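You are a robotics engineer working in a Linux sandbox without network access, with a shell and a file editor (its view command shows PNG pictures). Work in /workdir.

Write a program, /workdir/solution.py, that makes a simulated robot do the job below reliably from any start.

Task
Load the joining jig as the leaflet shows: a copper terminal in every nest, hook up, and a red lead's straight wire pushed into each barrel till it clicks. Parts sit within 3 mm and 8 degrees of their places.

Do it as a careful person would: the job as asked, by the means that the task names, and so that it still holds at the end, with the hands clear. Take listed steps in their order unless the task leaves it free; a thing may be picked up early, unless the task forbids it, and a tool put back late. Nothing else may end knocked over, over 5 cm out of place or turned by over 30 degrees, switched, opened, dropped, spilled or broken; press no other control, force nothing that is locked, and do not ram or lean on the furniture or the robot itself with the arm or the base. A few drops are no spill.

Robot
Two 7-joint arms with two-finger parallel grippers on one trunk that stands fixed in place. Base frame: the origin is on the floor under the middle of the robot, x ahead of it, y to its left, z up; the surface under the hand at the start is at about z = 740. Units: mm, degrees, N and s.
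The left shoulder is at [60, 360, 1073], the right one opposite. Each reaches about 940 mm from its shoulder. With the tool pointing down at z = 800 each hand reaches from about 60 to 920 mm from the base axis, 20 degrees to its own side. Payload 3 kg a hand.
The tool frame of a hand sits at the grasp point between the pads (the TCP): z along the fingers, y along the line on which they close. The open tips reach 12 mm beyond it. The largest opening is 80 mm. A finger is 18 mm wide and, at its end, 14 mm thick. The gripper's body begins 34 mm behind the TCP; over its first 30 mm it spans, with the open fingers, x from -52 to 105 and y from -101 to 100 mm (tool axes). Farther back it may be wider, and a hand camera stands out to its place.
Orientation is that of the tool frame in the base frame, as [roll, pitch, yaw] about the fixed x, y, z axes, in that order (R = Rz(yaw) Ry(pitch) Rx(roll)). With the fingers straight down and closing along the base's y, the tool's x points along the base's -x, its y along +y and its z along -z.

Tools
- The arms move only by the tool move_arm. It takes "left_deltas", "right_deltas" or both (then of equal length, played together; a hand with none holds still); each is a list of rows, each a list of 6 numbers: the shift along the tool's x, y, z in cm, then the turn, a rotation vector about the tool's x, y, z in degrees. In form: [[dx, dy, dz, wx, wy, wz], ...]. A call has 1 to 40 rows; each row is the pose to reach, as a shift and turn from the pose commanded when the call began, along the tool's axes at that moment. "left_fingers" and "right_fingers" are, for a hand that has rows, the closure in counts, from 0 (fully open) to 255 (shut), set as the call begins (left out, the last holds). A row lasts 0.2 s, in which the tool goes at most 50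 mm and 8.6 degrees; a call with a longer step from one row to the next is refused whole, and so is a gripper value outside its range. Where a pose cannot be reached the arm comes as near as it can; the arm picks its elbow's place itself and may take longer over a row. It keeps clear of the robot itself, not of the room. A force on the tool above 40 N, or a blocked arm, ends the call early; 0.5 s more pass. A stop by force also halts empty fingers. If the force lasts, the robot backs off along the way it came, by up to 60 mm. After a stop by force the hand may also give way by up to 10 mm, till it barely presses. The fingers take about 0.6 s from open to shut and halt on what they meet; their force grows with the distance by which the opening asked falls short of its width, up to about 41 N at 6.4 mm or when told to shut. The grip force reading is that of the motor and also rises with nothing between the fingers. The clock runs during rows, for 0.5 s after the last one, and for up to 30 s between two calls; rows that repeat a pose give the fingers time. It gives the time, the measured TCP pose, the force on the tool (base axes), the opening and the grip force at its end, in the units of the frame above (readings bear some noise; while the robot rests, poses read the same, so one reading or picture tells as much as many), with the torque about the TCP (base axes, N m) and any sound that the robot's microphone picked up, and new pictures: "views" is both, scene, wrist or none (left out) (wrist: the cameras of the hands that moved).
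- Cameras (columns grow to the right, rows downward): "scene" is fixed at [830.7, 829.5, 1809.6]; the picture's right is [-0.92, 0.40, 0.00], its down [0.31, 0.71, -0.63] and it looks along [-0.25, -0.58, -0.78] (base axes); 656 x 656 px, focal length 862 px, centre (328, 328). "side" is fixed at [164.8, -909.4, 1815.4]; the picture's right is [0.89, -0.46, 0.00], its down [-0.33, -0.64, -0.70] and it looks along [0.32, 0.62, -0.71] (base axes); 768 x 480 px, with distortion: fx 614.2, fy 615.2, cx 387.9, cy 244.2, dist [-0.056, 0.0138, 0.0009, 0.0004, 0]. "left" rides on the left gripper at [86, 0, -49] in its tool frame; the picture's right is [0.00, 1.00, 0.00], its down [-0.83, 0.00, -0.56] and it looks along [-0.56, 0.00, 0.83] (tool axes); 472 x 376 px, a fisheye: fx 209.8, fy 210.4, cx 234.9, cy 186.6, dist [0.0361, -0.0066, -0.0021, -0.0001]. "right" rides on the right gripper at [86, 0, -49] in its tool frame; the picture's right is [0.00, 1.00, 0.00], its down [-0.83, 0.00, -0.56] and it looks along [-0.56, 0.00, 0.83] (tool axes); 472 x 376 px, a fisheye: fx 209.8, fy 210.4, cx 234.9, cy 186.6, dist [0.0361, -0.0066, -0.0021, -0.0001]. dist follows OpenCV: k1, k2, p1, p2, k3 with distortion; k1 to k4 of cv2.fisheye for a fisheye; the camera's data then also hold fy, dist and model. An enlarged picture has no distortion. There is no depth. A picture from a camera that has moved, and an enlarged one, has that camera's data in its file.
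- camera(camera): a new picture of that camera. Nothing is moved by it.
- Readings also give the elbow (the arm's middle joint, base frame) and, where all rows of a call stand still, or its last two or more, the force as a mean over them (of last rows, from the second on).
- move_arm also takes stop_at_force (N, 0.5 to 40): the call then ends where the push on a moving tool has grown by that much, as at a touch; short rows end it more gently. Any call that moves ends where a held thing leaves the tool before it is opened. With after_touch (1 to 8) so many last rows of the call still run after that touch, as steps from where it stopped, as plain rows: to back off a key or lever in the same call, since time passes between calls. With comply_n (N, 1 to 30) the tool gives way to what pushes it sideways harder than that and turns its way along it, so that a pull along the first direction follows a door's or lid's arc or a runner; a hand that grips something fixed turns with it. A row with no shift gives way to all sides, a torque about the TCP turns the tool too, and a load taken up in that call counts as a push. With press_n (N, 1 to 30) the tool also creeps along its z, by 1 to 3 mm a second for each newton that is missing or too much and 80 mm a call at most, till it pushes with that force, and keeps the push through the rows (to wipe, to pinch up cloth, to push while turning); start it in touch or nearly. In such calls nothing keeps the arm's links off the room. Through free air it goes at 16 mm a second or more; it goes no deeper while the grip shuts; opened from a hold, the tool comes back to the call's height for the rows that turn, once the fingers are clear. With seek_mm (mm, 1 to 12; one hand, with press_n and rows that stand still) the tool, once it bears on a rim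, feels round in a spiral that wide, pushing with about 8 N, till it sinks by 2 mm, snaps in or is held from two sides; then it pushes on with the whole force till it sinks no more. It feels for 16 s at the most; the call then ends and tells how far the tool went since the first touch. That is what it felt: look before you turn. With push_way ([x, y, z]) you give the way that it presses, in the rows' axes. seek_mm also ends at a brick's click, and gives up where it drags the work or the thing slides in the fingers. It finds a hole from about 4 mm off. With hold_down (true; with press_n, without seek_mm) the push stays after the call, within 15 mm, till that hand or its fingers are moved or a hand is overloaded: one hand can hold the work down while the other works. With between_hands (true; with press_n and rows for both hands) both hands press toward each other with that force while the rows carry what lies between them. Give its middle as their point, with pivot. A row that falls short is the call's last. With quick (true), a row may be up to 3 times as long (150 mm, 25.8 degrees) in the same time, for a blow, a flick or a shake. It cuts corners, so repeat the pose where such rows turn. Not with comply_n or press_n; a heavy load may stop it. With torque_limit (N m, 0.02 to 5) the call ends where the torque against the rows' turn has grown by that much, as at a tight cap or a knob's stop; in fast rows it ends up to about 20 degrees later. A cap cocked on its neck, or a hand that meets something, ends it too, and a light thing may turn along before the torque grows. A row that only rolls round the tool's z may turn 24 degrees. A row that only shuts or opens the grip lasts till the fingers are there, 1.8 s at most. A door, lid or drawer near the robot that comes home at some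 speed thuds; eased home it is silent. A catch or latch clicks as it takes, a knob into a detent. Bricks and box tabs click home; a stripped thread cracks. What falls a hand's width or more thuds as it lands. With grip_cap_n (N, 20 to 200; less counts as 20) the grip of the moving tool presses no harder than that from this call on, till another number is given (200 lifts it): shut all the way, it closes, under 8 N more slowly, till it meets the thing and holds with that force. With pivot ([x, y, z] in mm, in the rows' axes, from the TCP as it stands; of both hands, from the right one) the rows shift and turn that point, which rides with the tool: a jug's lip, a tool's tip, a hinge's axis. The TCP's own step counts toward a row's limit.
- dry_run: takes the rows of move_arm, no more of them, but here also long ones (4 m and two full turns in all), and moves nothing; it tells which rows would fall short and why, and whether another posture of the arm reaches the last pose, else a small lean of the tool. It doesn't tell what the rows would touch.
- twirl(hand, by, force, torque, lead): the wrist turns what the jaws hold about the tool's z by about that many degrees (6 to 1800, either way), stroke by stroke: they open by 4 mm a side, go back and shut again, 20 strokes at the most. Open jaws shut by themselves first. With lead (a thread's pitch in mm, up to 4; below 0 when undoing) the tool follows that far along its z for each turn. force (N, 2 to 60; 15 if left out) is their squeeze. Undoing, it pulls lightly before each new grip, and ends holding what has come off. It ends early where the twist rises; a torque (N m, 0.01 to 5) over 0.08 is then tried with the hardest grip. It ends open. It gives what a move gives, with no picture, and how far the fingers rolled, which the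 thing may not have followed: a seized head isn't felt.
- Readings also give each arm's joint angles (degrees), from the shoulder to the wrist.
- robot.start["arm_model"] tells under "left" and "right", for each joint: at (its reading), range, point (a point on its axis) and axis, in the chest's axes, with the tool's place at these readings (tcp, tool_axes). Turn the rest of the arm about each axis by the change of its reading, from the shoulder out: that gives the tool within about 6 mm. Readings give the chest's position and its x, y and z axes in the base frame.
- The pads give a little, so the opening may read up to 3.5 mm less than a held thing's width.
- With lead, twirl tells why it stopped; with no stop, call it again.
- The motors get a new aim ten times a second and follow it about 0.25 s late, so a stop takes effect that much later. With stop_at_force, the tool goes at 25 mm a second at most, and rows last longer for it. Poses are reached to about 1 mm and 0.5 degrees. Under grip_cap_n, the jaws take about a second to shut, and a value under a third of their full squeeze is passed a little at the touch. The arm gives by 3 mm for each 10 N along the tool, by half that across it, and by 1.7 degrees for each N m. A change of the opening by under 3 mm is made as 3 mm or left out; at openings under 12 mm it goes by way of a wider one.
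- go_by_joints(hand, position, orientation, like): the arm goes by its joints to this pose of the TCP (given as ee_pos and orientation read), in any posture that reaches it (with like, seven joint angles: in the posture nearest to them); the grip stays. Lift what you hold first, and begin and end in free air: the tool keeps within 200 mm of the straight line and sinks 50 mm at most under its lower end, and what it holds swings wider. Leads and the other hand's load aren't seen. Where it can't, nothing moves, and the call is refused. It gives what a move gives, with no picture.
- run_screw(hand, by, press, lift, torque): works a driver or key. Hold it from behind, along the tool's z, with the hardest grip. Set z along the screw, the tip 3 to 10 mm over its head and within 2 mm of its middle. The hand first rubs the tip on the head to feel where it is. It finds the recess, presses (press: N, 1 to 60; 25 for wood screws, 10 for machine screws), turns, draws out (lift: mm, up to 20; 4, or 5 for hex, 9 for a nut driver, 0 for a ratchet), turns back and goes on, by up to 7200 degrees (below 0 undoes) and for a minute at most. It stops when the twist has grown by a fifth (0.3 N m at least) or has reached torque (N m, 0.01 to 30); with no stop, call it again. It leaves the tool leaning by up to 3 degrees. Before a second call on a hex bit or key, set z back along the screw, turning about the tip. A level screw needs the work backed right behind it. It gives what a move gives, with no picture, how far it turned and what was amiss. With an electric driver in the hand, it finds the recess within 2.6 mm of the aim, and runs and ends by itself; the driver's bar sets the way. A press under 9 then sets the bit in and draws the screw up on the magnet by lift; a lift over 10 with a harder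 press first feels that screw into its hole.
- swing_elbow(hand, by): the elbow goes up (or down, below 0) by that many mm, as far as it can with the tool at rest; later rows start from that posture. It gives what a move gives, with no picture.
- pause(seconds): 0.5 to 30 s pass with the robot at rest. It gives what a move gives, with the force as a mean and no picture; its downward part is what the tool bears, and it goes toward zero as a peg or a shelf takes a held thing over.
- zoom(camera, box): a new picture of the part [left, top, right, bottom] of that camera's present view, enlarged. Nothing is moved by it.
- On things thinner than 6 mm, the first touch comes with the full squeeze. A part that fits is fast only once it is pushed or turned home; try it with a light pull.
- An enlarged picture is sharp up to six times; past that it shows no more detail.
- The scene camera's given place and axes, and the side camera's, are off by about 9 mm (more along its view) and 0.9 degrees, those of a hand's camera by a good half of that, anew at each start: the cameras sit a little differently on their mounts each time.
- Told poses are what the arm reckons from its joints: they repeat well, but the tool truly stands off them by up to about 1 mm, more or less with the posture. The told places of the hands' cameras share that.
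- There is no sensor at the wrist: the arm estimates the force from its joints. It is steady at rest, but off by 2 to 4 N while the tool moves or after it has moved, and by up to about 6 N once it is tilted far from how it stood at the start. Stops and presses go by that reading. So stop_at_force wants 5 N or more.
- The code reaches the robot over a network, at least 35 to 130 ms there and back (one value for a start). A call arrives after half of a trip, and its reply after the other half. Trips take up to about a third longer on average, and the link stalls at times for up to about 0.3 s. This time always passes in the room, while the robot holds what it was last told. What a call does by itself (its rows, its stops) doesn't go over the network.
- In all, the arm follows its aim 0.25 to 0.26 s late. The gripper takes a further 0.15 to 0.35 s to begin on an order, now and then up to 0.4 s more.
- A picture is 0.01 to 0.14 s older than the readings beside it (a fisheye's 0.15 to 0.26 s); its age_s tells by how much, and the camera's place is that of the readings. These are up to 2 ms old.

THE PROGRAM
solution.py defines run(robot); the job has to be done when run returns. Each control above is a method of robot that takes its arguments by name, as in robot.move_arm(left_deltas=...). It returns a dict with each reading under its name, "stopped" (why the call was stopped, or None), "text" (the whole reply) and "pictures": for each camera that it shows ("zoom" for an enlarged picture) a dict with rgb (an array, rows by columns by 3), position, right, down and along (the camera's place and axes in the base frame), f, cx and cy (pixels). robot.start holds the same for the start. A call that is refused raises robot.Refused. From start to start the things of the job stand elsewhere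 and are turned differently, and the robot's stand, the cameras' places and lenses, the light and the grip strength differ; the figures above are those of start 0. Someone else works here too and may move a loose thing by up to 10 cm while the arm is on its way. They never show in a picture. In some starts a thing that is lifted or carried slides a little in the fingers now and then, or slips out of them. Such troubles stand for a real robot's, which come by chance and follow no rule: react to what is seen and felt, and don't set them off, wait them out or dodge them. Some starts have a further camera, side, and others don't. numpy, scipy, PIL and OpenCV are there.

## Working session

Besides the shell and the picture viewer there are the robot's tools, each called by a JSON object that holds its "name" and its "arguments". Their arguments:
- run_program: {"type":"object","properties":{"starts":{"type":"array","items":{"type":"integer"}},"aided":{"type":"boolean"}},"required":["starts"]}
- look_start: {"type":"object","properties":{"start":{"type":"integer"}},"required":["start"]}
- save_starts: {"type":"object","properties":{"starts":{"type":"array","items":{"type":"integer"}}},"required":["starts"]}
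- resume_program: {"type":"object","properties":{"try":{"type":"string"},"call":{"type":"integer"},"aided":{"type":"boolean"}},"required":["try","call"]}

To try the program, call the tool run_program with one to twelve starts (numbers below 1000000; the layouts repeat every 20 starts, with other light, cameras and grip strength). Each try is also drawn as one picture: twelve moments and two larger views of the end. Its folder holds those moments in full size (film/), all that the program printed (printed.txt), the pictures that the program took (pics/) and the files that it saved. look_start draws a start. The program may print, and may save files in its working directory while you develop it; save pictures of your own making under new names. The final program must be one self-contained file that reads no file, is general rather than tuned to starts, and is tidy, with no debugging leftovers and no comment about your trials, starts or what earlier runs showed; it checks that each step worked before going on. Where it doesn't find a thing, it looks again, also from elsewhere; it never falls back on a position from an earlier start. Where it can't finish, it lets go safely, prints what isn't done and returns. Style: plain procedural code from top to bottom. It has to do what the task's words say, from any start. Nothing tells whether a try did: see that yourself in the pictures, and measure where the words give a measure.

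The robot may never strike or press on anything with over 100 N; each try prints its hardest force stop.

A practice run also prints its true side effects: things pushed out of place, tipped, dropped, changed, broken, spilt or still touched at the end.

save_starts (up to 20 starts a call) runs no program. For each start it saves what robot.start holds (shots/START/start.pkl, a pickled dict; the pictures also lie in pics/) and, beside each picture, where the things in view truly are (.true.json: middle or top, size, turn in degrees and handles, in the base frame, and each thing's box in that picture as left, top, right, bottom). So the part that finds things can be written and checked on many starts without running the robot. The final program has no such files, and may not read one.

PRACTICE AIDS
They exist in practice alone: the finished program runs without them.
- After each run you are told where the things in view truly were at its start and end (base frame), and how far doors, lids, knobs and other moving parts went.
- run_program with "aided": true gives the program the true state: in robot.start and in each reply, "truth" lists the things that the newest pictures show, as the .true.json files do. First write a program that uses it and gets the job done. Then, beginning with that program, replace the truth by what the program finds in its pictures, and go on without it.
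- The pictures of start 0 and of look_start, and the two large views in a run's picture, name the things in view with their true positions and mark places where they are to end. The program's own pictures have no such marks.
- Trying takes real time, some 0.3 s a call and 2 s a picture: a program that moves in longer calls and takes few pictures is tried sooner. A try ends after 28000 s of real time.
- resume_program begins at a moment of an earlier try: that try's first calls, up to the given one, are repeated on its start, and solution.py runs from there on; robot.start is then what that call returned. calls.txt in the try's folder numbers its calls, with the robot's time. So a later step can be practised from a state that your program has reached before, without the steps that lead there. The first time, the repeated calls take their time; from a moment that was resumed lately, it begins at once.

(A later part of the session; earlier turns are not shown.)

```bash
cd /workdir && sed -n 1,420p solution.py
```

```text
"""Load the joining jig: a copper terminal in every nest and a red lead clicked into each barrel.

Lengths are in mm, angles in degrees, forces in N, and poses are 4 x 4 matrices in the base frame.
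A hand's frame sits at its TCP with x ahead (away from its camera) and z up the fingers.
The jig's frame sits in the middle of its plate's top, with x from the rails to the nests.
A part's frame lies on its long axis, with x as it will point in the jig.
A shape is a list of convex pieces, each given by its corners.
"""
import math
from itertools import combinations, product
from types import SimpleNamespace

import cv2
import numpy as np
from numpy.linalg import inv, norm
from scipy.optimize import least_squares
from scipy.spatial.transform import Rotation


class Trouble(Exception):
    """A step did not work out and the situation has to be looked at again."""


# ---------------------------------------------------------------- poses

def pose(x=0.0, y=0.0, z=0.0, yaw=0.0, pitch=0.0, roll=0.0):
    cy, sy, cp, sp, cr, sr = (f(math.radians(a)) for a in (yaw, pitch, roll) for f in (math.cos, math.sin))
    return np.array([[cy * cp, cy * sp * sr - sy * cr, cy * sp * cr + sy * sr, x],
                     [sy * cp, sy * sp * sr + cy * cr, sy * sp * cr - cy * sr, y],
                     [-sp, cp * sr, cp * cr, z],
                     [0.0, 0.0, 0.0, 1.0]])


def numbers(T):
    """The x, y, z, yaw, pitch and roll of a pose."""
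    angles = (math.atan2(T[1, 0], T[0, 0]), math.atan2(-T[2, 0], math.hypot(T[2, 1], T[2, 2])),
              math.atan2(T[2, 1], T[2, 2]))
    return np.array([*T[:3, 3], *map(math.degrees, angles)])


def apply(T, points):
    return np.asarray(points, float) @ T[:3, :3].T + T[:3, 3]


def raised(T, height):
    return pose(z=height) @ T


def along(T, way, distance):
    return pose(*(distance * way)) @ T


def levelled(T):
    return pose(*numbers(T)[:4])


def with_roll(T, roll):
    return pose(*numbers(T)[:5], roll)


def difference(A, B):
    """The distance and the angle between two poses."""
    cosine = (np.trace(A[:3, :3].T @ B[:3, :3]) - 1) / 2
    return norm(A[:3, 3] - B[:3, 3]), math.degrees(math.acos(np.clip(cosine, -1, 1)))


def is_near(A, B, distance, angle):
    return bool(np.less(difference(A, B), (distance, angle)).all())


def wrapped(angle, middle=0.0):
    return (angle - middle + 180) % 360 - 180 + middle


# ---------------------------------------------------------------- shapes

def block(xs, ys, zs):
    return np.array(list(product(xs, ys, zs)), float)


def prism_x(xs, section):
    return np.array([(x, y, z) for x in xs for y, z in section], float)


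def prism_y(ys, section):
    return np.array([(x, y, z) for y in ys for x, z in section], float)


def turned(profile, sides=20):
    """A body of revolution about x, from (x, radius) pairs."""
    around = (np.arange(sides) + 0.5) * 2 * np.pi / sides
    return np.array([(x, r * math.cos(a), r * math.sin(a)) for x, r in profile for a in around])


def terminal_shape():
    barrel = turned([(-20.4, 4.7), (-20.1, 5.0), (-6.8, 5.0)])
    neck = np.vstack([turned([(-6.8, 4.9)], 8), block([0.6], (-6, 6), (-5, -3.5))])
    plates = [block((0.6, 13.4), (-6, 6), (-5, -3.5)), block((8.4, 13.4), (-6, 6), (7.5, 9))]
    arc = np.radians(np.linspace(-90, 90, 7))
    hook = [prism_y((-6, 6), [(13.4 + r * math.cos(a), 2 + r * math.sin(a)) for r in (7, 5.5) for a in arc[k:k + 2]])
            for k in range(6)]
    return [barrel, neck] + plates + hook


def sleeve_shape():
    end = [(16.14, 5.43), (14.24, 6.4), (11.58, 6.43), (6.84, 6.13)]
    return [turned(end), turned([(-x, r) for x, r in end]), turned([(-6.84, 6.13), (6.84, 6.13)])]


def wire_shape(radius):
    """The straight wire ahead of the sleeve and the bent tail behind it."""
    bend = pose(-20.16, -2.85)
    rings = [turned([(-16.1, radius)], 12)]
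    rings += [apply(bend @ pose(yaw=angle) @ pose(-run, 2.85), turned([(0, radius)], 12))
              for angle, run in ((0, 0), (26, 0), (52, 0), (78, 0), (78, 7.64))]
    straight = turned([(16.1, radius), (32.14, radius), (33.34, 0.64)], 12)
    return [straight] + [np.vstack(rings[k:k + 2]) for k in range(5)]


def station_shape():
    """The faces of a station's lip, floor, walls and rails that look upward or inward.

    The outer upright faces are left out, as they take on the colour of the plate.
    """
    pieces = [prism_y((-9, 9), [(1.5, 3.68), (3.74, 3.68), (4.59, 1.47)]),
              block((4.59, 29.93), (-8.96, 8.96), [1.47]), block((29.93, 46.28), (-6.41, 6.41), [1.47]),
              prism_y((-9, 9), [(46.28, 6.53), (46.28, 10), (47.8, 11.6), (49.98, 11.6)])]
    for s in (1, -1):
        pieces += [prism_x((-51.08, -4.05), [(s * 3.19, 0), (s * 6.17, 3.01)]),
                   prism_x((-51.08, -4.05), [(s * 6.17, 3.01), (s * 8.24, 3.01)]),
                   prism_x((5.9, 17.97), [(s * 2.6, 1.47), (s * 4.88, 3.83), (s * 6.93, 3.83)]),
                   prism_x((29.93, 46.28), [(s * 6.41, 1.47), (s * 7.57, 6.53), (s * 9.06, 6.53)])]
    return pieces


def hand_shape(opening):
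    """The two fingers and the body of a gripper."""
    section = [(0, -TIP), (14, -TIP), (26, 15), (26, 34), (0, 34)]
    fingers = [prism_x((-9, 9), [(s * (opening / 2 + y), z) for y, z in section]) for s in (1, -1)]
    return fingers + [block((-27, 27), (-101, 101), (34, 60))]


def housing_shape():
    """The gripper's body, its camera and the wrist, each a little oversize."""
    return [prism_y((-104, 104), [(-21, 31), (21, 31), (35, 100), (-35, 100)]), block((26, 55), (-20, 20), (42, 90)),
            prism_y((-17, 17), [(-87.5, 43), (-110, 68), (-87, 85), (-68, 61)]),
            block((-25, 25), (-104, 104), (100, 160)), block((-50, 50), (-50, 50), (100, 270))]


def easel_shape():
    """The foot and the leaning board of the leaflet's stand, in strips."""
    strips = [(y, y + EASEL_HALF_WIDTH / 2) for y in np.arange(-2, 2) * EASEL_HALF_WIDTH / 2]
    levels = np.linspace(0, EASEL_HEIGHT, 5)
    sections = [[(z / EASEL_SLOPE + x, z + lift) for z in levels[k:k + 2] for x, lift in ((0, 4.5), (2.6, 3))]
                for k in range(4)]
    sections += [list(product((x, x + 95), (0, 3))) for x in (0, 95)]
    return [prism_y(strip, section) for strip, section in product(strips, sections)]


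def wireframe(shape, spacing):
    """Points on the lines between the corners of each piece."""
    lines = [line for piece in shape for line in combinations(piece, 2)]
    return np.vstack([np.linspace(a, b, int(norm(b - a) / spacing) + 2) for a, b in lines])


def grid(xs, ys, zs, spacing):
    """Points on the faces of a box."""
    axes = [np.linspace(a, b, int((b - a) / spacing) + 2) for a, b in (xs, ys, zs)]
    points = np.array(list(product(*axes)))
    return points[((points == points[0]) | (points == points[-1])).any(axis=1)]


TIP = 12.4
TABLE_HEIGHT = 740.0
PLATE_HALF = (56.6, 201.4)
PLATE_THICKNESS = 10.0
STATIONS = [160.0 - 40.0 * k for k in range(9)]
EASEL_HALF_WIDTH, EASEL_HEIGHT, EASEL_SLOPE = 210.0, 257.0, 1.73

PLATE = [block((-PLATE_HALF[0], PLATE_HALF[0]), (y, y + PLATE_HALF[1] / 5), [0])
         for y in np.arange(-5, 5) * PLATE_HALF[1] / 5]
FITTINGS = [piece + (0, y, 0) for y in STATIONS for piece in station_shape()]
EASEL = easel_shape()

FINGER_POINTS = np.vstack([grid((-9, 9), (0, 14.5), (-TIP, 0), 4), grid((-9, 9), (0, 20), (0, 10), 6),
                           grid((-10, 10), (0, 27), (10, 34), 8)])
BODY_POINTS = wireframe(housing_shape(), 8)

# For each kind of part: its coloured body, its bare wires, its seat in a station, and the (pitch, roll)
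# in which it can lie on a flat top.
TERMINAL = SimpleNamespace(name='terminal', body=terminal_shape(), wires=[], seat=pose(25.4, 0, 6.47),
                           rests=[(0, 0), (-2.7, 90), (-2.7, -90), (-7.9, 180)])
LEAD = SimpleNamespace(name='lead', body=sleeve_shape(), wires=wire_shape(1.95), seat=pose(-16.15, 0, 6.45),
                       rests=[(0, 0)])
KINDS = (TERMINAL, LEAD)
SEAT_TOLERANCE = (2.4, 7.5)

# The shiny wire mirrors the ground with its lower side, so only a band along its top shows.
WIRE_GLINT = [piece + (0, 0, 0.65) for piece in wire_shape(1.55)]
GLINT_ROLL = 2.0


def corners(kind, T):
    return apply(T, np.vstack(kind.body + kind.wires))


def resting(kind, T, floor):
    """The pose moved up or down till the part's lowest corner is at the height of the floor."""
    return raised(T, floor - corners(kind, T)[:, 2].min())


def seat(jig, kind, station):
    return jig @ pose(y=STATIONS[station]) @ kind.seat


# ---------------------------------------------------------------- room and reach

HANDS = ('left', 'right')
SIDE = {'left': 1, 'right': -1}
OTHER = {'left': 'right', 'right': 'left'}
TOOL = np.diag([-1.0, 1.0, -1.0, 1.0])
MAP_CORNER, MAP_SIZE = np.array([150.0, -850.0]), (1100, 1700)
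UPPER_ARM, FOREARM, FOREARM_KINK, WRIST_OFFSET, FLANGE = 326.6, 392.8, 12.1, 88.0, 207.0
NEAREST = 300.0
PART_HEIGHT = 15.0
APRON = 95.0


def paint(heights, points, margin=0):
    """Raise the height map to the top of these points, over their footprint."""
    cells = np.round(points[:, :2] - MAP_CORNER).astype(np.int32)
    low = np.maximum(cells.min(axis=0) - margin, 0)
    high = np.maximum(cells.max(axis=0) + margin + 1, 0)
    window = heights[low[0]:high[0], low[1]:high[1]]
    if window.size:
        footprint = np.zeros(window.shape, np.uint8)
        hull = cv2.convexHull((cells - low)[:, ::-1].copy())
        cv2.fillConvexPoly(footprint, hull, 1)
        footprint = cv2.dilate(footprint, np.ones((2 * margin + 1, 2 * margin + 1), np.uint8))
        window[footprint > 0] = np.maximum(window[footprint > 0], points[:, 2].max())


def fixed_heights(S):
    """The height map of the table, the jig's plate and the easel, with a margin round the easel."""
    heights = np.full(MAP_SIZE, S.table, np.float32)
    if S.jig is not None:
        paint(heights, apply(S.jig, np.vstack(PLATE)), 1)
    if S.easel is not None:
        x, y = np.ogrid[:MAP_SIZE[0], :MAP_SIZE[1]]
        x, y = x + MAP_CORNER[0], y + MAP_CORNER[1]
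        ahead, aside = (row[0] * x + row[1] * y + row[3] for row in inv(S.easel)[:2])
        slope = np.clip((ahead + 4) * EASEL_SLOPE, 0, EASEL_HEIGHT + 10)
        heights = np.maximum(heights, S.table + slope * (abs(aside) < EASEL_HALF_WIDTH + 2)).astype(np.float32)
    return heights


def seated_parts(S):
    return [(kind, seat(S.jig, kind, station)) for kind in KINDS for station in S.loaded[kind.name]]


def height_map(S, without=None, fittings=True):
    heights = S.heights.copy()
    if fittings and S.jig is not None:
        for piece in FITTINGS:
            paint(heights, apply(S.jig, piece))
    for kind, T in seated_parts(S) + [(part.kind, part.pose) for part in S.loose if part is not without]:
        for piece in [np.vstack(kind.body)] + kind.wires:
            paint(heights, apply(T, piece), 2)
    return heights


def hand_points(opening):
    finger = FINGER_POINTS + (0, opening / 2, 0)
    return np.vstack([finger, finger * (1, -1, 1), BODY_POINTS])


def clearance(heights, points, T):
    """How far the points, carried by the pose, are above what is under them."""
    world = apply(T, points)
    cells = np.clip(np.round(world[:, :2] - MAP_CORNER).astype(int), 0, np.array(MAP_SIZE) - 1)
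    return (world[:, 2] - heights[cells[:, 0], cells[:, 1]]).min()


def arm_numbers(S, hand, T):
    """The numbers of a hand's pose, with its yaw on the branch that the wrist can turn to, and the wrist's turn."""
    values = numbers(T)
    ray = T[:3, 3] - S.shoulder[hand]
    middle = math.degrees(math.atan2(ray[1], ray[0])) - 45 * SIDE[hand]
    values[3] = wrapped(values[3], middle)
    return values, values[3] - middle


def spare_reach(S, hand, T):
    """How far this pose is from the end of the arm's reach, and from a straight wrist, which may flip over."""
    ray = T[:3, 3] + FLANGE * T[:3, 2] - S.shoulder[hand]
    above = ray @ T[:3, 2]
    out = math.sqrt(max(ray @ ray - above ** 2, 0)) - WRIST_OFFSET
    if abs(arm_numbers(S, hand, T)[1]) > 150 or T[0, 3] < NEAREST or out < 210:
        return -100.0
    if any(is_near(T, goal, 20, 15) for goal in S.unreached[hand]):
        return -100.0
    stretch = math.hypot(out, above)
    cosine = (FOREARM ** 2 + stretch ** 2 - UPPER_ARM ** 2) / (2 * FOREARM * stretch)
    bend = math.degrees(math.atan2(out, -above) - math.acos(min(cosine, 1))) - FOREARM_KINK
    return min(UPPER_ARM + FOREARM - 7.4 - stretch, 3 * (bend + 3))


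# ---------------------------------------------------------------- moving

def told(S, hand):
    roll, pitch, yaw = S.reply[hand + '_orientation']
    return pose(*S.reply[hand + '_ee_pos'], yaw, pitch, roll) @ TOOL


def width(S, hand):
    return S.reply[hand + '_width']


def force(S, hand):
    return np.array(S.reply[hand + '_ft_force'], float)


def waypoints(S, hand, start, goal, step):
    a, b = arm_numbers(S, hand, start)[0], arm_numbers(S, hand, goal)[0]
    count = math.ceil(max(norm(b[:3] - a[:3]) / step, norm(b[3:] - a[3:]) / 7, 1))
    return [pose(*(a + (b - a) * k / count)) for k in range(1, count + 1)]


def move(S, hand, goals, step=45.0, opening=None, **options):
    """Lead the hand straight from goal to goal, with a short rest at each. False if it was stopped short."""
    path = []
    for goal in goals:
        path += waypoints(S, hand, path[-1] if path else S.aim[hand], goal, step) + [goal]
    path = path or [S.aim[hand]]
    if opening is not None:
        options[hand + '_fingers'] = int(np.clip(round(255 * (1 - opening / 80)), 0, 255))
    for first in range(0, len(path), 24):
        batch = path[first:first + 24]
        shifts = [TOOL @ inv(S.aim[hand]) @ T @ TOOL for T in batch]
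        rows = [[*map(float, D[:3, 3] / 10), *map(float, Rotation.from_matrix(D[:3, :3]).as_rotvec(degrees=True))]
                for D in shifts]
        S.reply = S.robot.move_arm(**{hand + '_deltas': rows}, **options)
        S.clicked = S.clicked or any(word in str(S.reply.get('heard', '')) for word in ('snap', 'click'))
        stopped = S.reply['stopped'] or 'out of reach' in S.reply['text']
        S.aim[hand] = told(S, hand) if stopped else batch[-1]
        if S.held and width(S, hand) < S.held.width - 4:
            S.held, S.last_seen = None, told(S, hand)[:3, 3]
            raise Trouble('the part slipped out of the fingers')
        if stopped:
            return False
    return True


def trim(S, hand, share):
    """Take a share of the hand's distance from its aim as a lasting offset; the rest comes and goes with friction."""
    S.aim[hand] = pose(*(share * (told(S, hand) - S.aim[hand])[:3, 3])) @ S.aim[hand]


def lower(S, hand, goal, limit, step=3.0):
    """Lower the hand gently to the goal, or till it meets something. Gives the height left above the goal."""
    if not move(S, hand, [goal], step=step, stop_at_force=limit):
        S.aim[hand] = raised(goal, told(S, hand)[2, 3] - goal[2, 3])
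    return told(S, hand)[2, 3] - goal[2, 3]


def descend(S, hand, goal, height, limit, step=3.0):
    """Line the hand up at a height over the goal, and lower it from there."""
    move(S, hand, [raised(goal, height)], step=15)
    trim(S, hand, 0.7)
    return lower(S, hand, goal, limit, step)


def route(S, hand, start, goal, heights, points):
    """Up, across and down from start to goal, as low as clears everything on the way."""
    level = max(T[2, 3] + 9 - clearance(heights, points, T) for T in [start] + waypoints(S, hand, start, goal, 10))
    rise, fall = level - start[2, 3], level - goal[2, 3]
    return [raised(start, rise)] * int(rise > 0) + [raised(goal, fall)] * int(fall > 0) + [goal]


def detour(S, hand, start, goal):
    """A stop before the jig's corner, if a held part would otherwise be carried across the loaded stations."""
    path = np.linspace(start[:3, 3], goal[:3, 3], 60)
    if not S.held or over_jig(S, path[[0, -1]], 25) or not over_jig(S, path, 25):
        return []
    corner = goal.copy()
    corner[:2, 3] = apply(S.jig, (-APRON, math.copysign(PLATE_HALF[1] + 45, apply(inv(S.jig), path[0])[1]), 0))[:2]
    return [corner] if spare_reach(S, hand, raised(corner, 10)) > 10 else []


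def fly(S, hand, stops, opening=None):
    """Move through free air by way of the stops. False if the arm does not get to the last one."""
    heights = np.maximum(height_map(S), S.table + PART_HEIGHT)
    points = hand_points(max(width(S, hand), opening or 0))
    if S.held:
        points = np.vstack([points, corners(S.held.kind, S.held.pose)])
    goals = [S.aim[hand]]
    for stop in detour(S, hand, goals[0], stops[0]) + stops:
        goals += route(S, hand, goals[-1], stop, heights, points)
    if not move(S, hand, goals[1:], opening=opening):
        if norm(force(S, hand)) > 15:
            raise Trouble(f'the {hand} hand met something on its way')
        return False
    if not is_near(told(S, hand), stops[-1], 2.0, 1.0):
        S.aim[hand] = told(S, hand)
        move(S, hand, stops[-1:])
    trim(S, hand, 0.2)
    return is_near(told(S, hand), stops[-1], 3.0, 2.0)


def park(S, hand):
    """Take the hand to its own side and, if the arm has wound itself up, give it its first posture again."""
    place = pose(380, 480 * SIDE[hand], S.table + 260)
    if not fly(S, hand, [place]) or is_wound_up(S, hand):
        fly(S, hand, [raised(S.aim[hand], max(place[2, 3] - S.aim[hand][2, 3], 0))])
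        x, y, z, yaw, pitch, roll = map(float, numbers(place @ TOOL))
        try:
            S.reply = S.robot.go_by_joints(hand=hand, position=[x, y, z], orientation=[roll, pitch, yaw],
                                           like=S.robot.start[hand + '_joint angles'])
            S.aim[hand] = told(S, hand)
        except S.robot.Refused as refusal:
```

```bash
cd /workdir && sed -n 420,900p solution.py
```

```text
        except S.robot.Refused as refusal:
            raise Trouble(f'the {hand} arm could not be parked ({refusal})')
    S.working = None


def is_wound_up(S, hand):
    return max(abs(S.reply[hand + '_joint angles'][k]) for k in (0, 2, 4)) > 125


def travel(S, hand, goal, opening=None, via=()):
    """Bring the hand to a pose in free air, once the other hand is out of the way."""
    if S.working == OTHER[hand]:
        park(S, OTHER[hand])
    for afresh in (False, True):
        if afresh:
            park(S, hand)
        S.working = hand
        if fly(S, hand, [*via, goal], opening):
            return
    S.unreached[hand].append(goal)
    raise Trouble(f'the {hand} arm did not reach its goal')

# ---------------------------------------------------------------- pictures

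WARM = -0.13


def camera_pose(picture):
    T = np.eye(4)
    axes = np.array([picture['right'], picture['down'], picture['along']], float).T
    T[:3, :3], T[:3, 3] = Rotation.from_matrix(axes).as_matrix(), picture['position']
    return T


def make_view(S, hand, picture):
    """A picture with its camera and its colour maps.

    'cool' is high on the table, lower on the jig's plate, zero on grey and below zero on copper and red.
    'flat' is the same without the shades of copper, whose steps would pass for an outline.
    'dull' is lowest on what is bright and grey, which shows bare wire on any ground.
    """
    rgb = cv2.GaussianBlur(picture['rgb'].astype(np.float32), (0, 0), 0.8)
    red, green, blue = cv2.split(rgb)
    cyan = (green + blue) / 2
    cool = (cyan - red) / (cyan + red + 10)
    return SimpleNamespace(
        hand=hand, grip=told(S, hand), opening=width(S, hand), told=camera_pose(picture),
        eye=camera_pose(picture) @ S.mount[hand], f=picture['f'], size=cool.shape, rgb=rgb,
        centre=np.array([picture['cx'], picture['cy']]) - 0.5, cool=cool, warm=cool < WARM,
        flat=np.maximum(cool, -0.22), dull=abs(cool) - 0.2 * np.log(cyan + red + 20))


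def zoom(S, hand, middle, half):
    """An enlarged, undistorted picture of a square in the hand camera's view."""
    size = np.array(S.lens[hand]['rgb'].shape[1::-1])
    half = min(half, size.min() / 2)
    middle = np.clip(middle, half, size - half)
    box = [float(v) for v in (*(middle - half), *(middle + half))]
    reply = S.robot.zoom(camera=hand, box=box)
    return make_view(S, hand, reply['pictures']['zoom'])


def look_wide(S, hand):
    lens = S.lens[hand]
    return zoom(S, hand, np.array([lens['cx'], lens['cy'] - 0.12 * lens['f']]), 0.66 * lens['f'])


def look_at(S, hand, point, radius):
    lens = S.lens[hand]
    ray = apply(inv(told(S, hand) @ S.bracket[hand] @ S.mount[hand]), point)
    off_axis = max(math.hypot(ray[0], ray[1]), 1e-6)
    angle = math.atan2(off_axis, ray[2])
    bent = angle * (1 + sum(k * angle ** (2 * n + 2) for n, k in enumerate(lens['dist'])))
    middle = np.array([lens['cx'], lens['cy']]) + lens['f'] * bent * ray[:2] / off_axis
    return zoom(S, hand, middle, lens['f'] * math.atan(radius / norm(ray)))


def viewpoint(S, hand, point, yaw, distance, pitch=0.0):
    """The pose of the hand from which its camera has the point in the middle of its view."""
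    T = pose(yaw=yaw, pitch=pitch)
    T[:3, 3] = point - apply(T @ S.bracket[hand], (0, 0, distance))
    return T


def project(view, points):
    """The pixels and the depths of points of the base frame."""
    local = (points - view.eye[:3, 3]) @ view.eye[:3, :3]
    return view.centre + view.f * local[..., :2] / np.maximum(local[..., 2:], 1.0), local[..., 2]


def on_plane(view, pixel, height):
    ray = view.eye[:3, :3] @ np.append((pixel - view.centre) / view.f, 1.0)
    return view.eye[:3, 3] + ray * (height - view.eye[2, 3]) / min(ray[2], -1e-3)


def pixels_per_mm(view, point):
    return view.f / max(project(view, point)[1], 20.0)


def hulls(view, shape, T):
    """For each piece in view, the corners on its outline and their pixels, in order."""
    found = []
    for piece in shape:
        pixels, depths = project(view, apply(T, piece))
        if depths.min() > 8 and (pixels.max(axis=0) > 0).all() and (pixels.min(axis=0) < view.size[::-1]).all():
            order = cv2.convexHull(pixels.astype(np.float32), returnPoints=False)[:, 0]
            found.append((piece[order], pixels[order]))
    return found


def filled(view, polygons):
    mask = np.zeros(view.size, np.uint8)
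    for _, pixels in polygons:
        cv2.fillConvexPoly(mask, np.round(pixels * 16).astype(np.int32), 1, shift=4)
    return mask > 0


def silhouette(view, shape, T):
    return filled(view, hulls(view, shape, T))


def grown(mask, radius):
    size = 2 * max(int(round(radius)), 1) + 1
    return cv2.dilate(mask.astype(np.uint8), cv2.getStructuringElement(cv2.MORPH_ELLIPSE, (size, size))) > 0


def hand_mask(view):
    return grown(silhouette(view, hand_shape(view.opening), view.grip), view.f / 130)


def parts_mask(view, parts, margin):
    mask = np.zeros(view.size, bool)
    for kind, T in parts:
        shown = silhouette(view, kind.body + kind.wires, T)
        if shown.any():
            mask |= grown(shown, 1 + margin * pixels_per_mm(view, T[:3, 3]))
    return mask


def held_parts(S, view):
    return [(S.held.kind, view.grip @ S.held.pose)] if S.held else []


# ---------------------------------------------------------------- fitting shapes to pictures

def outline(view, shape, T, hidden):
    """Points along the visible outline of a shape: where they are, their pixels and the outward normals."""
    polygons = hulls(view, shape, T)
    if not polygons:
        return np.zeros((0, 3)), np.zeros((0, 2)), np.zeros((0, 2))
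    a, pa = (np.vstack([polygon[k] for polygon in polygons]) for k in (0, 1))
    b, pb = (np.vstack([np.roll(polygon[k], -1, axis=0) for polygon in polygons]) for k in (0, 1))
    lengths = np.maximum(norm(pb - pa, axis=1), 1e-6)
    ends = np.cumsum(np.minimum(lengths, 1000))
    marks = np.arange(1.0, ends[-1], 3.0)
    edge = np.searchsorted(ends, marks)
    back = (ends[edge] - marks) / np.minimum(lengths[edge], 1000)
    points = apply(T, b[edge] + (a - b)[edge] * back[:, None])
    normals = ((pb - pa) / lengths[:, None])[edge][:, ::-1] * (1, -1)
    pixels = project(view, points)[0]
    keep = ((pixels > 5) & (pixels < np.array(view.size[::-1]) - 6)).all(axis=1)
    points, pixels, normals = points[keep], pixels[keep], normals[keep]
    column, row = np.round(pixels + 2 * normals).astype(int).T
    keep = ~(filled(view, polygons) | hidden)[row, column]
    return points[keep], pixels[keep], normals[keep]


def find_edges(image, pixels, normals, reach):
    """How far along each normal a map steps up, or a colour picture changes, and by how much."""
    offsets = np.arange(-math.ceil(reach) - 2.0, math.ceil(reach) + 2.1, 0.5)
    profile = 0
    for aside in (-1.5, 0, 1.5):
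        probes = (pixels + aside * normals[:, ::-1] * (-1, 1))[:, None] + normals[:, None] * offsets[:, None]
        profile += cv2.remap(image, probes.astype(np.float32), None, cv2.INTER_LINEAR, borderMode=cv2.BORDER_REPLICATE)
    if image.ndim == 3:
        steps, offsets = norm(profile[:, 4:] - profile[:, :-4], axis=2) / 3, offsets[2:-2]
    else:
        steps, offsets = (profile[:, 6:] - profile[:, :-6]) / 3, offsets[3:-3]
    before, here, after = steps[:, :-2], steps[:, 1:-1], steps[:, 2:]
    nearness = np.exp(-0.5 * (offsets[1:-1] / (0.7 * reach)) ** 2)
    merit = np.maximum(here, 0) * (here >= before) * (here >= after) * nearness
    best = np.arange(len(pixels)), merit.argmax(axis=1)
    curve = np.minimum(before[best] - 2 * here[best] + after[best], -1e-6)
    offset = offsets[1:-1][best[1]] + np.clip(0.25 * (before[best] - after[best]) / curve, -0.5, 0.5)
    return offset, here[best] * (merit[best] > 0)


def fit(sights, layers, start, frame, slack, reaches, shift=np.zeros(6)):
    """Move a thing from its start pose till its outline lies on the edges in the pictures.

    sights: (view, mask of what is hidden) pairs. layers: (shape, name of the map, contrast expected), the
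    nearer first. slack: how far the thing may be off along and about the frame's axes. reaches: how far
    edges are sought in each round. Gives the pose, its covariance and the share of the outline that was found.
    """
    stiffness = np.diag(1 / np.square(slack))
    T = frame @ pose(*shift) @ inv(frame) @ start
    for reach in reaches:
        normal_matrix, pull = stiffness.copy(), -stiffness @ shift
        local, found, sought = inv(frame @ pose(*shift)), 0, 0
        for view, hidden in sights:
            for shape, channel, contrast in layers:
                points, pixels, normals = outline(view, shape, T, hidden)
                if len(layers) > 1:
                    hidden = hidden | grown(silhouette(view, shape, T), 2)
                if len(points) == 0:
                    continue
                scale = view.f / project(view, points)[1]
                offset, step = find_edges(getattr(view, channel), pixels, normals, max(reach * np.median(scale), 2.0))
                miss = offset / scale
                noise = 0.15 + 0.4 / scale
                trust = np.clip(2 * step / contrast - 0.5, 0, 1)
                straying = miss / np.maximum(0.6 * reach, 1.5 * noise)
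                weight = trust / (1 + straying ** 2) ** 2 / noise ** 2 / (1 + scale)
                outward = np.c_[normals, -((pixels - view.centre) * normals).sum(axis=1) / view.f]
                outward = outward @ (local @ view.eye)[:3, :3].T
                jacobian = np.c_[outward, np.radians(np.cross(apply(local, points), outward))[:, ::-1]]
                normal_matrix += jacobian.T @ (jacobian * weight[:, None])
                pull += jacobian.T @ (weight * miss)
                found += (trust * (abs(miss) < 0.25 + 2 * noise)).sum()
                sought += len(points)
        shift = shift + np.linalg.solve(normal_matrix, pull)
        T = frame @ pose(*shift) @ inv(frame) @ start
    return SimpleNamespace(pose=T, shift=shift, covariance=inv(normal_matrix), support=found / max(sought, 20))


def layers_of(kind):
    return [(kind.body, 'cool', 0.15), (WIRE_GLINT, 'dull', 0.12)] if kind.wires else [(kind.body, 'flat', 0.15)]


PLATE_BY_COLOUR = [(PLATE, 'cool', 0.08)]
JIG_BY_COLOUR = [(FITTINGS, 'cool', 0.06)] + PLATE_BY_COLOUR
JIG_BY_EDGES = [(FITTINGS, 'rgb', 14.0), (PLATE, 'rgb', 14.0)]


def fit_jig(S, view, start, spot, slack, *stages):
    """Fit the jig in stages of (layers, reaches), turning about a spot in its own frame, with parts masked out."""
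    parts = seated_parts(S) + held_parts(S, view) + [(part.kind, part.pose) for part in S.loose]
    hidden = hand_mask(view) | parts_mask(view, parts, 1.2) | grown(view.warm, 2)
    found = SimpleNamespace(shift=np.zeros(6))
    for layers, reaches in stages:
        found = fit([(view, hidden)], layers, start, start @ pose(*spot), slack, reaches, found.shift)
    return found


# ---------------------------------------------------------------- finding the jig and the easel

PLAN_STEP = 2.0


def plan_view(view, height):
    """The picture laid flat on a level plane: 1 where it is not the table's green, -1 where it is, 0 if unseen."""
    x, y = np.meshgrid(*(corner + np.arange(0, size, PLAN_STEP) for corner, size in zip(MAP_CORNER, MAP_SIZE)),
                       indexing='ij')
    pixels, depths = project(view, np.stack([x, y, np.full(x.shape, height)], axis=-1))
    seen = ~hand_mask(view)
    green = np.median(view.cool[seen & (view.cool > 0.18)])
    foreign = np.clip((0.68 * green - view.cool) / (0.15 * green), -1, 1) * seen
    return cv2.remap(foreign.astype(np.float32), pixels.astype(np.float32), None, cv2.INTER_LINEAR) * (depths > 50)


def find_patch(plan, inner, outer, height, yaws=np.arange(-30, 30.1, 1.5)):
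    """The pose at which a rectangle is not green and the rest of a larger one is, and a score up to 1."""
    x, y = np.meshgrid(*2 * [np.arange(-130, 131) * PLAN_STEP], indexing='ij')
    best = (-1.0, None)
    for yaw in yaws:
        ahead, aside = (row[0] * x + row[1] * y for row in pose(yaw=-yaw)[:2])
        inside, around = ((ahead > near) & (ahead < far) & (abs(aside) < half) for near, far, half in (inner, outer))
        around &= ~inside
        kernel = (inside / inside.sum() - around / around.sum()) / 2
        score = cv2.filter2D(plan, -1, kernel.astype(np.float32), borderType=cv2.BORDER_CONSTANT)
        cell = np.unravel_index(score.argmax(), score.shape)
        if score[cell] > best[0]:
            best = (score[cell], pose(*(MAP_CORNER + PLAN_STEP * np.array(cell)), height, yaw))
    return best


def find_plate(S, view, **options):
    (depth, half), top = PLATE_HALF, S.table + PLATE_THICKNESS
    inner, outer = (-depth, depth, half), (-depth - 20, depth + 20, half + 20)
    return find_patch(plan_view(view, top), inner, outer, top, **options)


def find_jig(S, view):
    """The fit of the jig in a picture of the whole table, or None."""
    score, jig = find_plate(S, view)
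    found = fit_jig(S, view, jig, (0, 0, 0), (10, 10, 8, 3, 0.05, 0.5),
                    (PLATE_BY_COLOUR, (10, 7, 5, 3)), (JIG_BY_COLOUR, (3, 3, 2, 2)))
    return found if score > 0.55 and found.support > 0.3 else None


def find_easel(S, view):
    """The pose of the middle of the leaflet's lower edge, or None."""
    plan = plan_view(view, S.table)
    plan[:int((S.jig[0, 3] + PLATE_HALF[0] + 25 - MAP_CORNER[0]) / PLAN_STEP)] = 0
    score, easel = find_patch(plan, (0, 16, EASEL_HALF_WIDTH), (-14, 16, EASEL_HALF_WIDTH + 45), S.table)
    return easel if score > 0.6 else None


# ---------------------------------------------------------------- calibrating a hand's camera on the jig

def solve_mount(S, hand, sightings, touch=None):
    """Find how the camera truly sits on the hand, and where the jig is as this arm reckons."""
    jitter = np.diag(np.square([0.3, 0.3, 0.4, 0.08, 0.1, 0.1]))
    whiteners = [inv(np.linalg.cholesky(sighting.covariance + jitter)) for sighting in sightings]

    def misfit(values):
        mount, jig = pose(*values[:6]), pose(*values[6:])
        errors = [values[:6] / (6, 6, 6, 0.6, 0.6, 0.6), values[10:] / 0.06,
                  [(values[8] - TABLE_HEIGHT - PLATE_THICKNESS) / 4]]
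        for sighting, whitener in zip(sightings, whiteners):
            seen, spot = sighting.view.told @ mount @ sighting.seen, pose(*sighting.spot)
            errors.append(whitener @ numbers(inv(seen @ spot) @ jig @ spot))
        if touch is not None:
            errors.append([apply(inv(jig), touch)[2] / 0.1])
        return np.concatenate(errors)

    values = least_squares(misfit, np.r_[numbers(S.mount[hand]), numbers(S.jig)], loss='soft_l1', f_scale=1.5).x
    S.mount[hand], S.jig = pose(*values[:6]), pose(*values[6:])
    S.table = S.jig[2, 3] - PLATE_THICKNESS
    for sighting in sightings:
        sighting.view.eye = sighting.view.told @ S.mount[hand]


def sight_jig(S, view, spot, starts):
    """The best fit of the jig in a near view, from any of the start poses, as a sighting for solve_mount."""
    stages = [(PLATE_BY_COLOUR, (6, 4, 3, 2)), (JIG_BY_COLOUR, (2.5, 1.5, 1)), (JIG_BY_EDGES, (0.6, 0.5, 0.4))]
    fits = [fit_jig(S, view, start, spot, (8, 8, 8, 1.5, 1.5, 1.5), *stages[skipped:])
            for start in starts for skipped in (0, 1)]
    found = max(fits, key=lambda found: found.support)
    return SimpleNamespace(view=view, spot=spot, seen=inv(view.eye) @ found.pose, covariance=found.covariance,
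                           support=found.support)


def touch_plate(S, hand, spot):
    """Set the fingertips lightly on the jig's plate and give the point that they touch."""
    top = levelled(S.jig @ pose(*spot, TIP))
    travel(S, hand, raised(top, 25), opening=5)
    move(S, hand, [raised(top, 8)], step=8, stop_at_force=10)
    idle = force(S, hand)[2]
    for height in np.arange(6, -9, -2.0):
        move(S, hand, [raised(top, height)], step=0.6)
        if told(S, hand)[2, 3] - S.aim[hand][2, 3] > 1 and force(S, hand)[2] - idle > 2.5:
            point = apply(told(S, hand), (0, 0, -TIP))
            move(S, hand, [raised(top, 25)])
            return point
    move(S, hand, [raised(top, 25)])
    raise Trouble("the jig's plate was not felt where it was seen")


def overview(S, hand, wanted):
    """Look over the whole table, from further places if need be, till wanted(view) finds something."""
    for x, y, yaw in ((450, 30, 0), (400, 160, -12), (400, -100, 12), (520, 60, 0)):
        travel(S, hand, pose(x, y * SIDE[hand], S.table + 360, yaw * SIDE[hand], -12), opening=80)
        view = look_wide(S, hand)
        found = wanted(S, view)
        if found is not None:
            return view, found
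    return None, None


def calibrate(S, hand):
    """Sight the jig from afar and from several sides nearby, and feel its height."""
    far_view, found = overview(S, hand, find_jig)
    if found is None:
        raise Trouble('the jig was not found')
    S.jig = found.pose
    far = SimpleNamespace(view=far_view, spot=(0, 0, 0), seen=inv(far_view.eye) @ found.pose,
                          covariance=np.diag(np.square([2, 1, 2, 0.3, 3, 1])))
    solve_mount(S, hand, [far])
    S.heights = fixed_heights(S)
    side, near = SIDE[hand], []
    for y, yaw, distance, pitch in ((150, 0, 210, 0), (150, 60, 170, 0), (40, -70, 170, 0), (120, 0, 200, -20),
                                    (140, 0, 135, 0)):
        spot = (0, y * side, 0)
        goal = viewpoint(S, hand, apply(S.jig, spot), yaw * side, distance, pitch)
        if spare_reach(S, hand, goal) > 5:
            travel(S, hand, goal)
            view = look_at(S, hand, apply(S.jig, spot), 0.5 * distance)
            near.append(sight_jig(S, view, spot, [S.jig, find_plate(S, view, yaws=[numbers(S.jig)[3]])[1]]))
            solve_mount(S, hand, [far] + [sighting for sighting in near if sighting.support > 0.6])
    touch = touch_plate(S, hand, (-33, 189 * side))
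    solve_mount(S, hand, [far] + [sighting for sighting in near if sighting.support > 0.6], touch)
    near = [sight_jig(S, sighting.view, sighting.spot, [S.jig]) for sighting in near]
    least = max(0.5, max((sighting.support for sighting in near), default=0) - 0.2)
    near = [sighting for sighting in near if sighting.support > least]
    if len(near) < 3:
        raise Trouble(f"the {hand} hand's camera could not be calibrated on the jig")
    solve_mount(S, hand, [far] + near, touch)
    S.jig_for[hand] = S.jig
    if S.easel is None:
        S.easel = find_easel(S, far_view)
    if S.easel is None:
        S.easel = overview(S, hand, find_easel)[1]
    S.heights = fixed_heights(S)
    if S.easel is not None:
        measure_easel(S, hand)


def measure_easel(S, hand):
    """Parts may lie close to the leaflet's stand, so look at its corner on this hand's side from nearby."""
    corner = apply(S.easel, (15, (EASEL_HALF_WIDTH - 20) * SIDE[hand], 10))
    for T in list(viewpoints(S, hand, corner, [-30 * SIDE[hand], 0], (230, 280, 340)))[:1]:
        travel(S, hand, T, opening=80)
        view = look_at(S, hand, corner, 110)
        S.easel_sights.append((view, hand_mask(view) | grown(view.warm, 3)))
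        found = fit(S.easel_sights, [(EASEL, 'cool', 0.15)], S.easel, S.easel, (8, 8, 0.1, 2, 0.02, 0.02),
                    (12, 8, 5, 3, 2, 1.5, 1))
        if found.support > 0.25:
            S.easel = found.pose
            S.heights = fixed_heights(S)


def begin(robot):
    """What the program knows and keeps track of."""
    S = SimpleNamespace(
        # The arms, their cameras and what the working hand holds.
        robot=robot, reply=robot.start, aim={}, lens={}, bracket={}, mount={}, shoulder={}, working=None, held=None,
        # The room; each arm has its own reckoning of the jig.
        table=TABLE_HEIGHT, jig=None, jig_for={}, easel=None, easel_sights=[],
        # Parts that lie about, spots that could not be made out, and how many parts were sought in vain.
        loose=[], unknown=[], lost=0, last_seen=None,
        # The stations that hold a part of each kind, and those in which a lead has clicked.
        loaded={kind.name: set() for kind in KINDS}, joined=set(), clicked=False,
        # What has not worked so far.
        unreached={hand: [] for hand in HANDS}, missed=[], troubled=False, troubles=0)
    for hand in HANDS:
        S.aim[hand] = told(S, hand)
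        S.lens[hand] = robot.start['pictures'][hand]
        S.bracket[hand] = inv(S.aim[hand]) @ camera_pose(S.lens[hand])
        S.mount[hand] = pose()
        S.shoulder[hand] = np.add(robot.start['chest position'], robot.start['arm_model'][hand]['point'][0])
    S.heights = fixed_heights(S)
    return S


# ---------------------------------------------------------------- finding the parts

def over_jig(S, points, margin=0.0):
    local = apply(inv(S.jig), points)
    return bool(np.any((abs(local[..., 0]) < PLATE_HALF[0] + margin) & (abs(local[..., 1]) < PLATE_HALF[1] + margin)))


def on_jig(S, kind, T):
    return over_jig(S, corners(kind, T), -1)


def obstructions(S, view, without=None):
    """The mask of all that may hide a part, or be taken for one."""
    others = [(part.kind, part.pose) for part in S.loose if part is not without]
    mask = hand_mask(view) | parts_mask(view, held_parts(S, view) + seated_parts(S) + others, 1.5)
    if S.easel is not None:
        mask |= silhouette(view, EASEL, S.easel)
    return mask


def guesses(view, kind, hidden, spot, floor):
    """For each way of lying, the two poses near the spot whose silhouettes best match the part's colour."""
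    pixel = project(view, spot)[0]
    shrink = 1.5 / pixels_per_mm(view, spot)
    small = SimpleNamespace(eye=view.eye, f=view.f * shrink, size=(90, 90), centre=(view.centre - pixel) * shrink + 45)
    evidence = np.where(view.warm, 1, -np.clip(0.4 + 3 * view.cool, 0.4, 1)).astype(np.float32) * ~hidden
    patch = cv2.warpAffine(evidence, np.c_[shrink * np.eye(2), 75 - shrink * pixel], (150, 150))
    found = []
    for pitch, roll in kind.rests:
        lying = resting(kind, pose(*spot, 0, pitch, roll), floor)
        matches = []
        for yaw in range(0, 180 if kind.wires else 360, 9):
            T = pose(*lying[:3, 3], yaw, pitch, roll)
            scores = cv2.matchTemplate(patch, silhouette(small, kind.body, T).astype(np.float32), cv2.TM_CCORR)
            _, score, _, offset = cv2.minMaxLoc(scores)
            T[:3, 3] = on_plane(view, project(view, T[:3, 3])[0] + (np.array(offset) - 30) / shrink, T[2, 3])
            matches.append((score, T))
        matches.sort(key=lambda match: -match[0])
        found.append(matches[0])
        found += [match for match in matches if difference(match[1], matches[0][1])[1] > 40][:1]
    top = max(score for score, _ in found)
    return [T for score, T in found if score > 0.7 * top > 0]


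def overlap(sights, kind, T):
    """How well the part's silhouette and its colour coincide, from 0 to 1.
```

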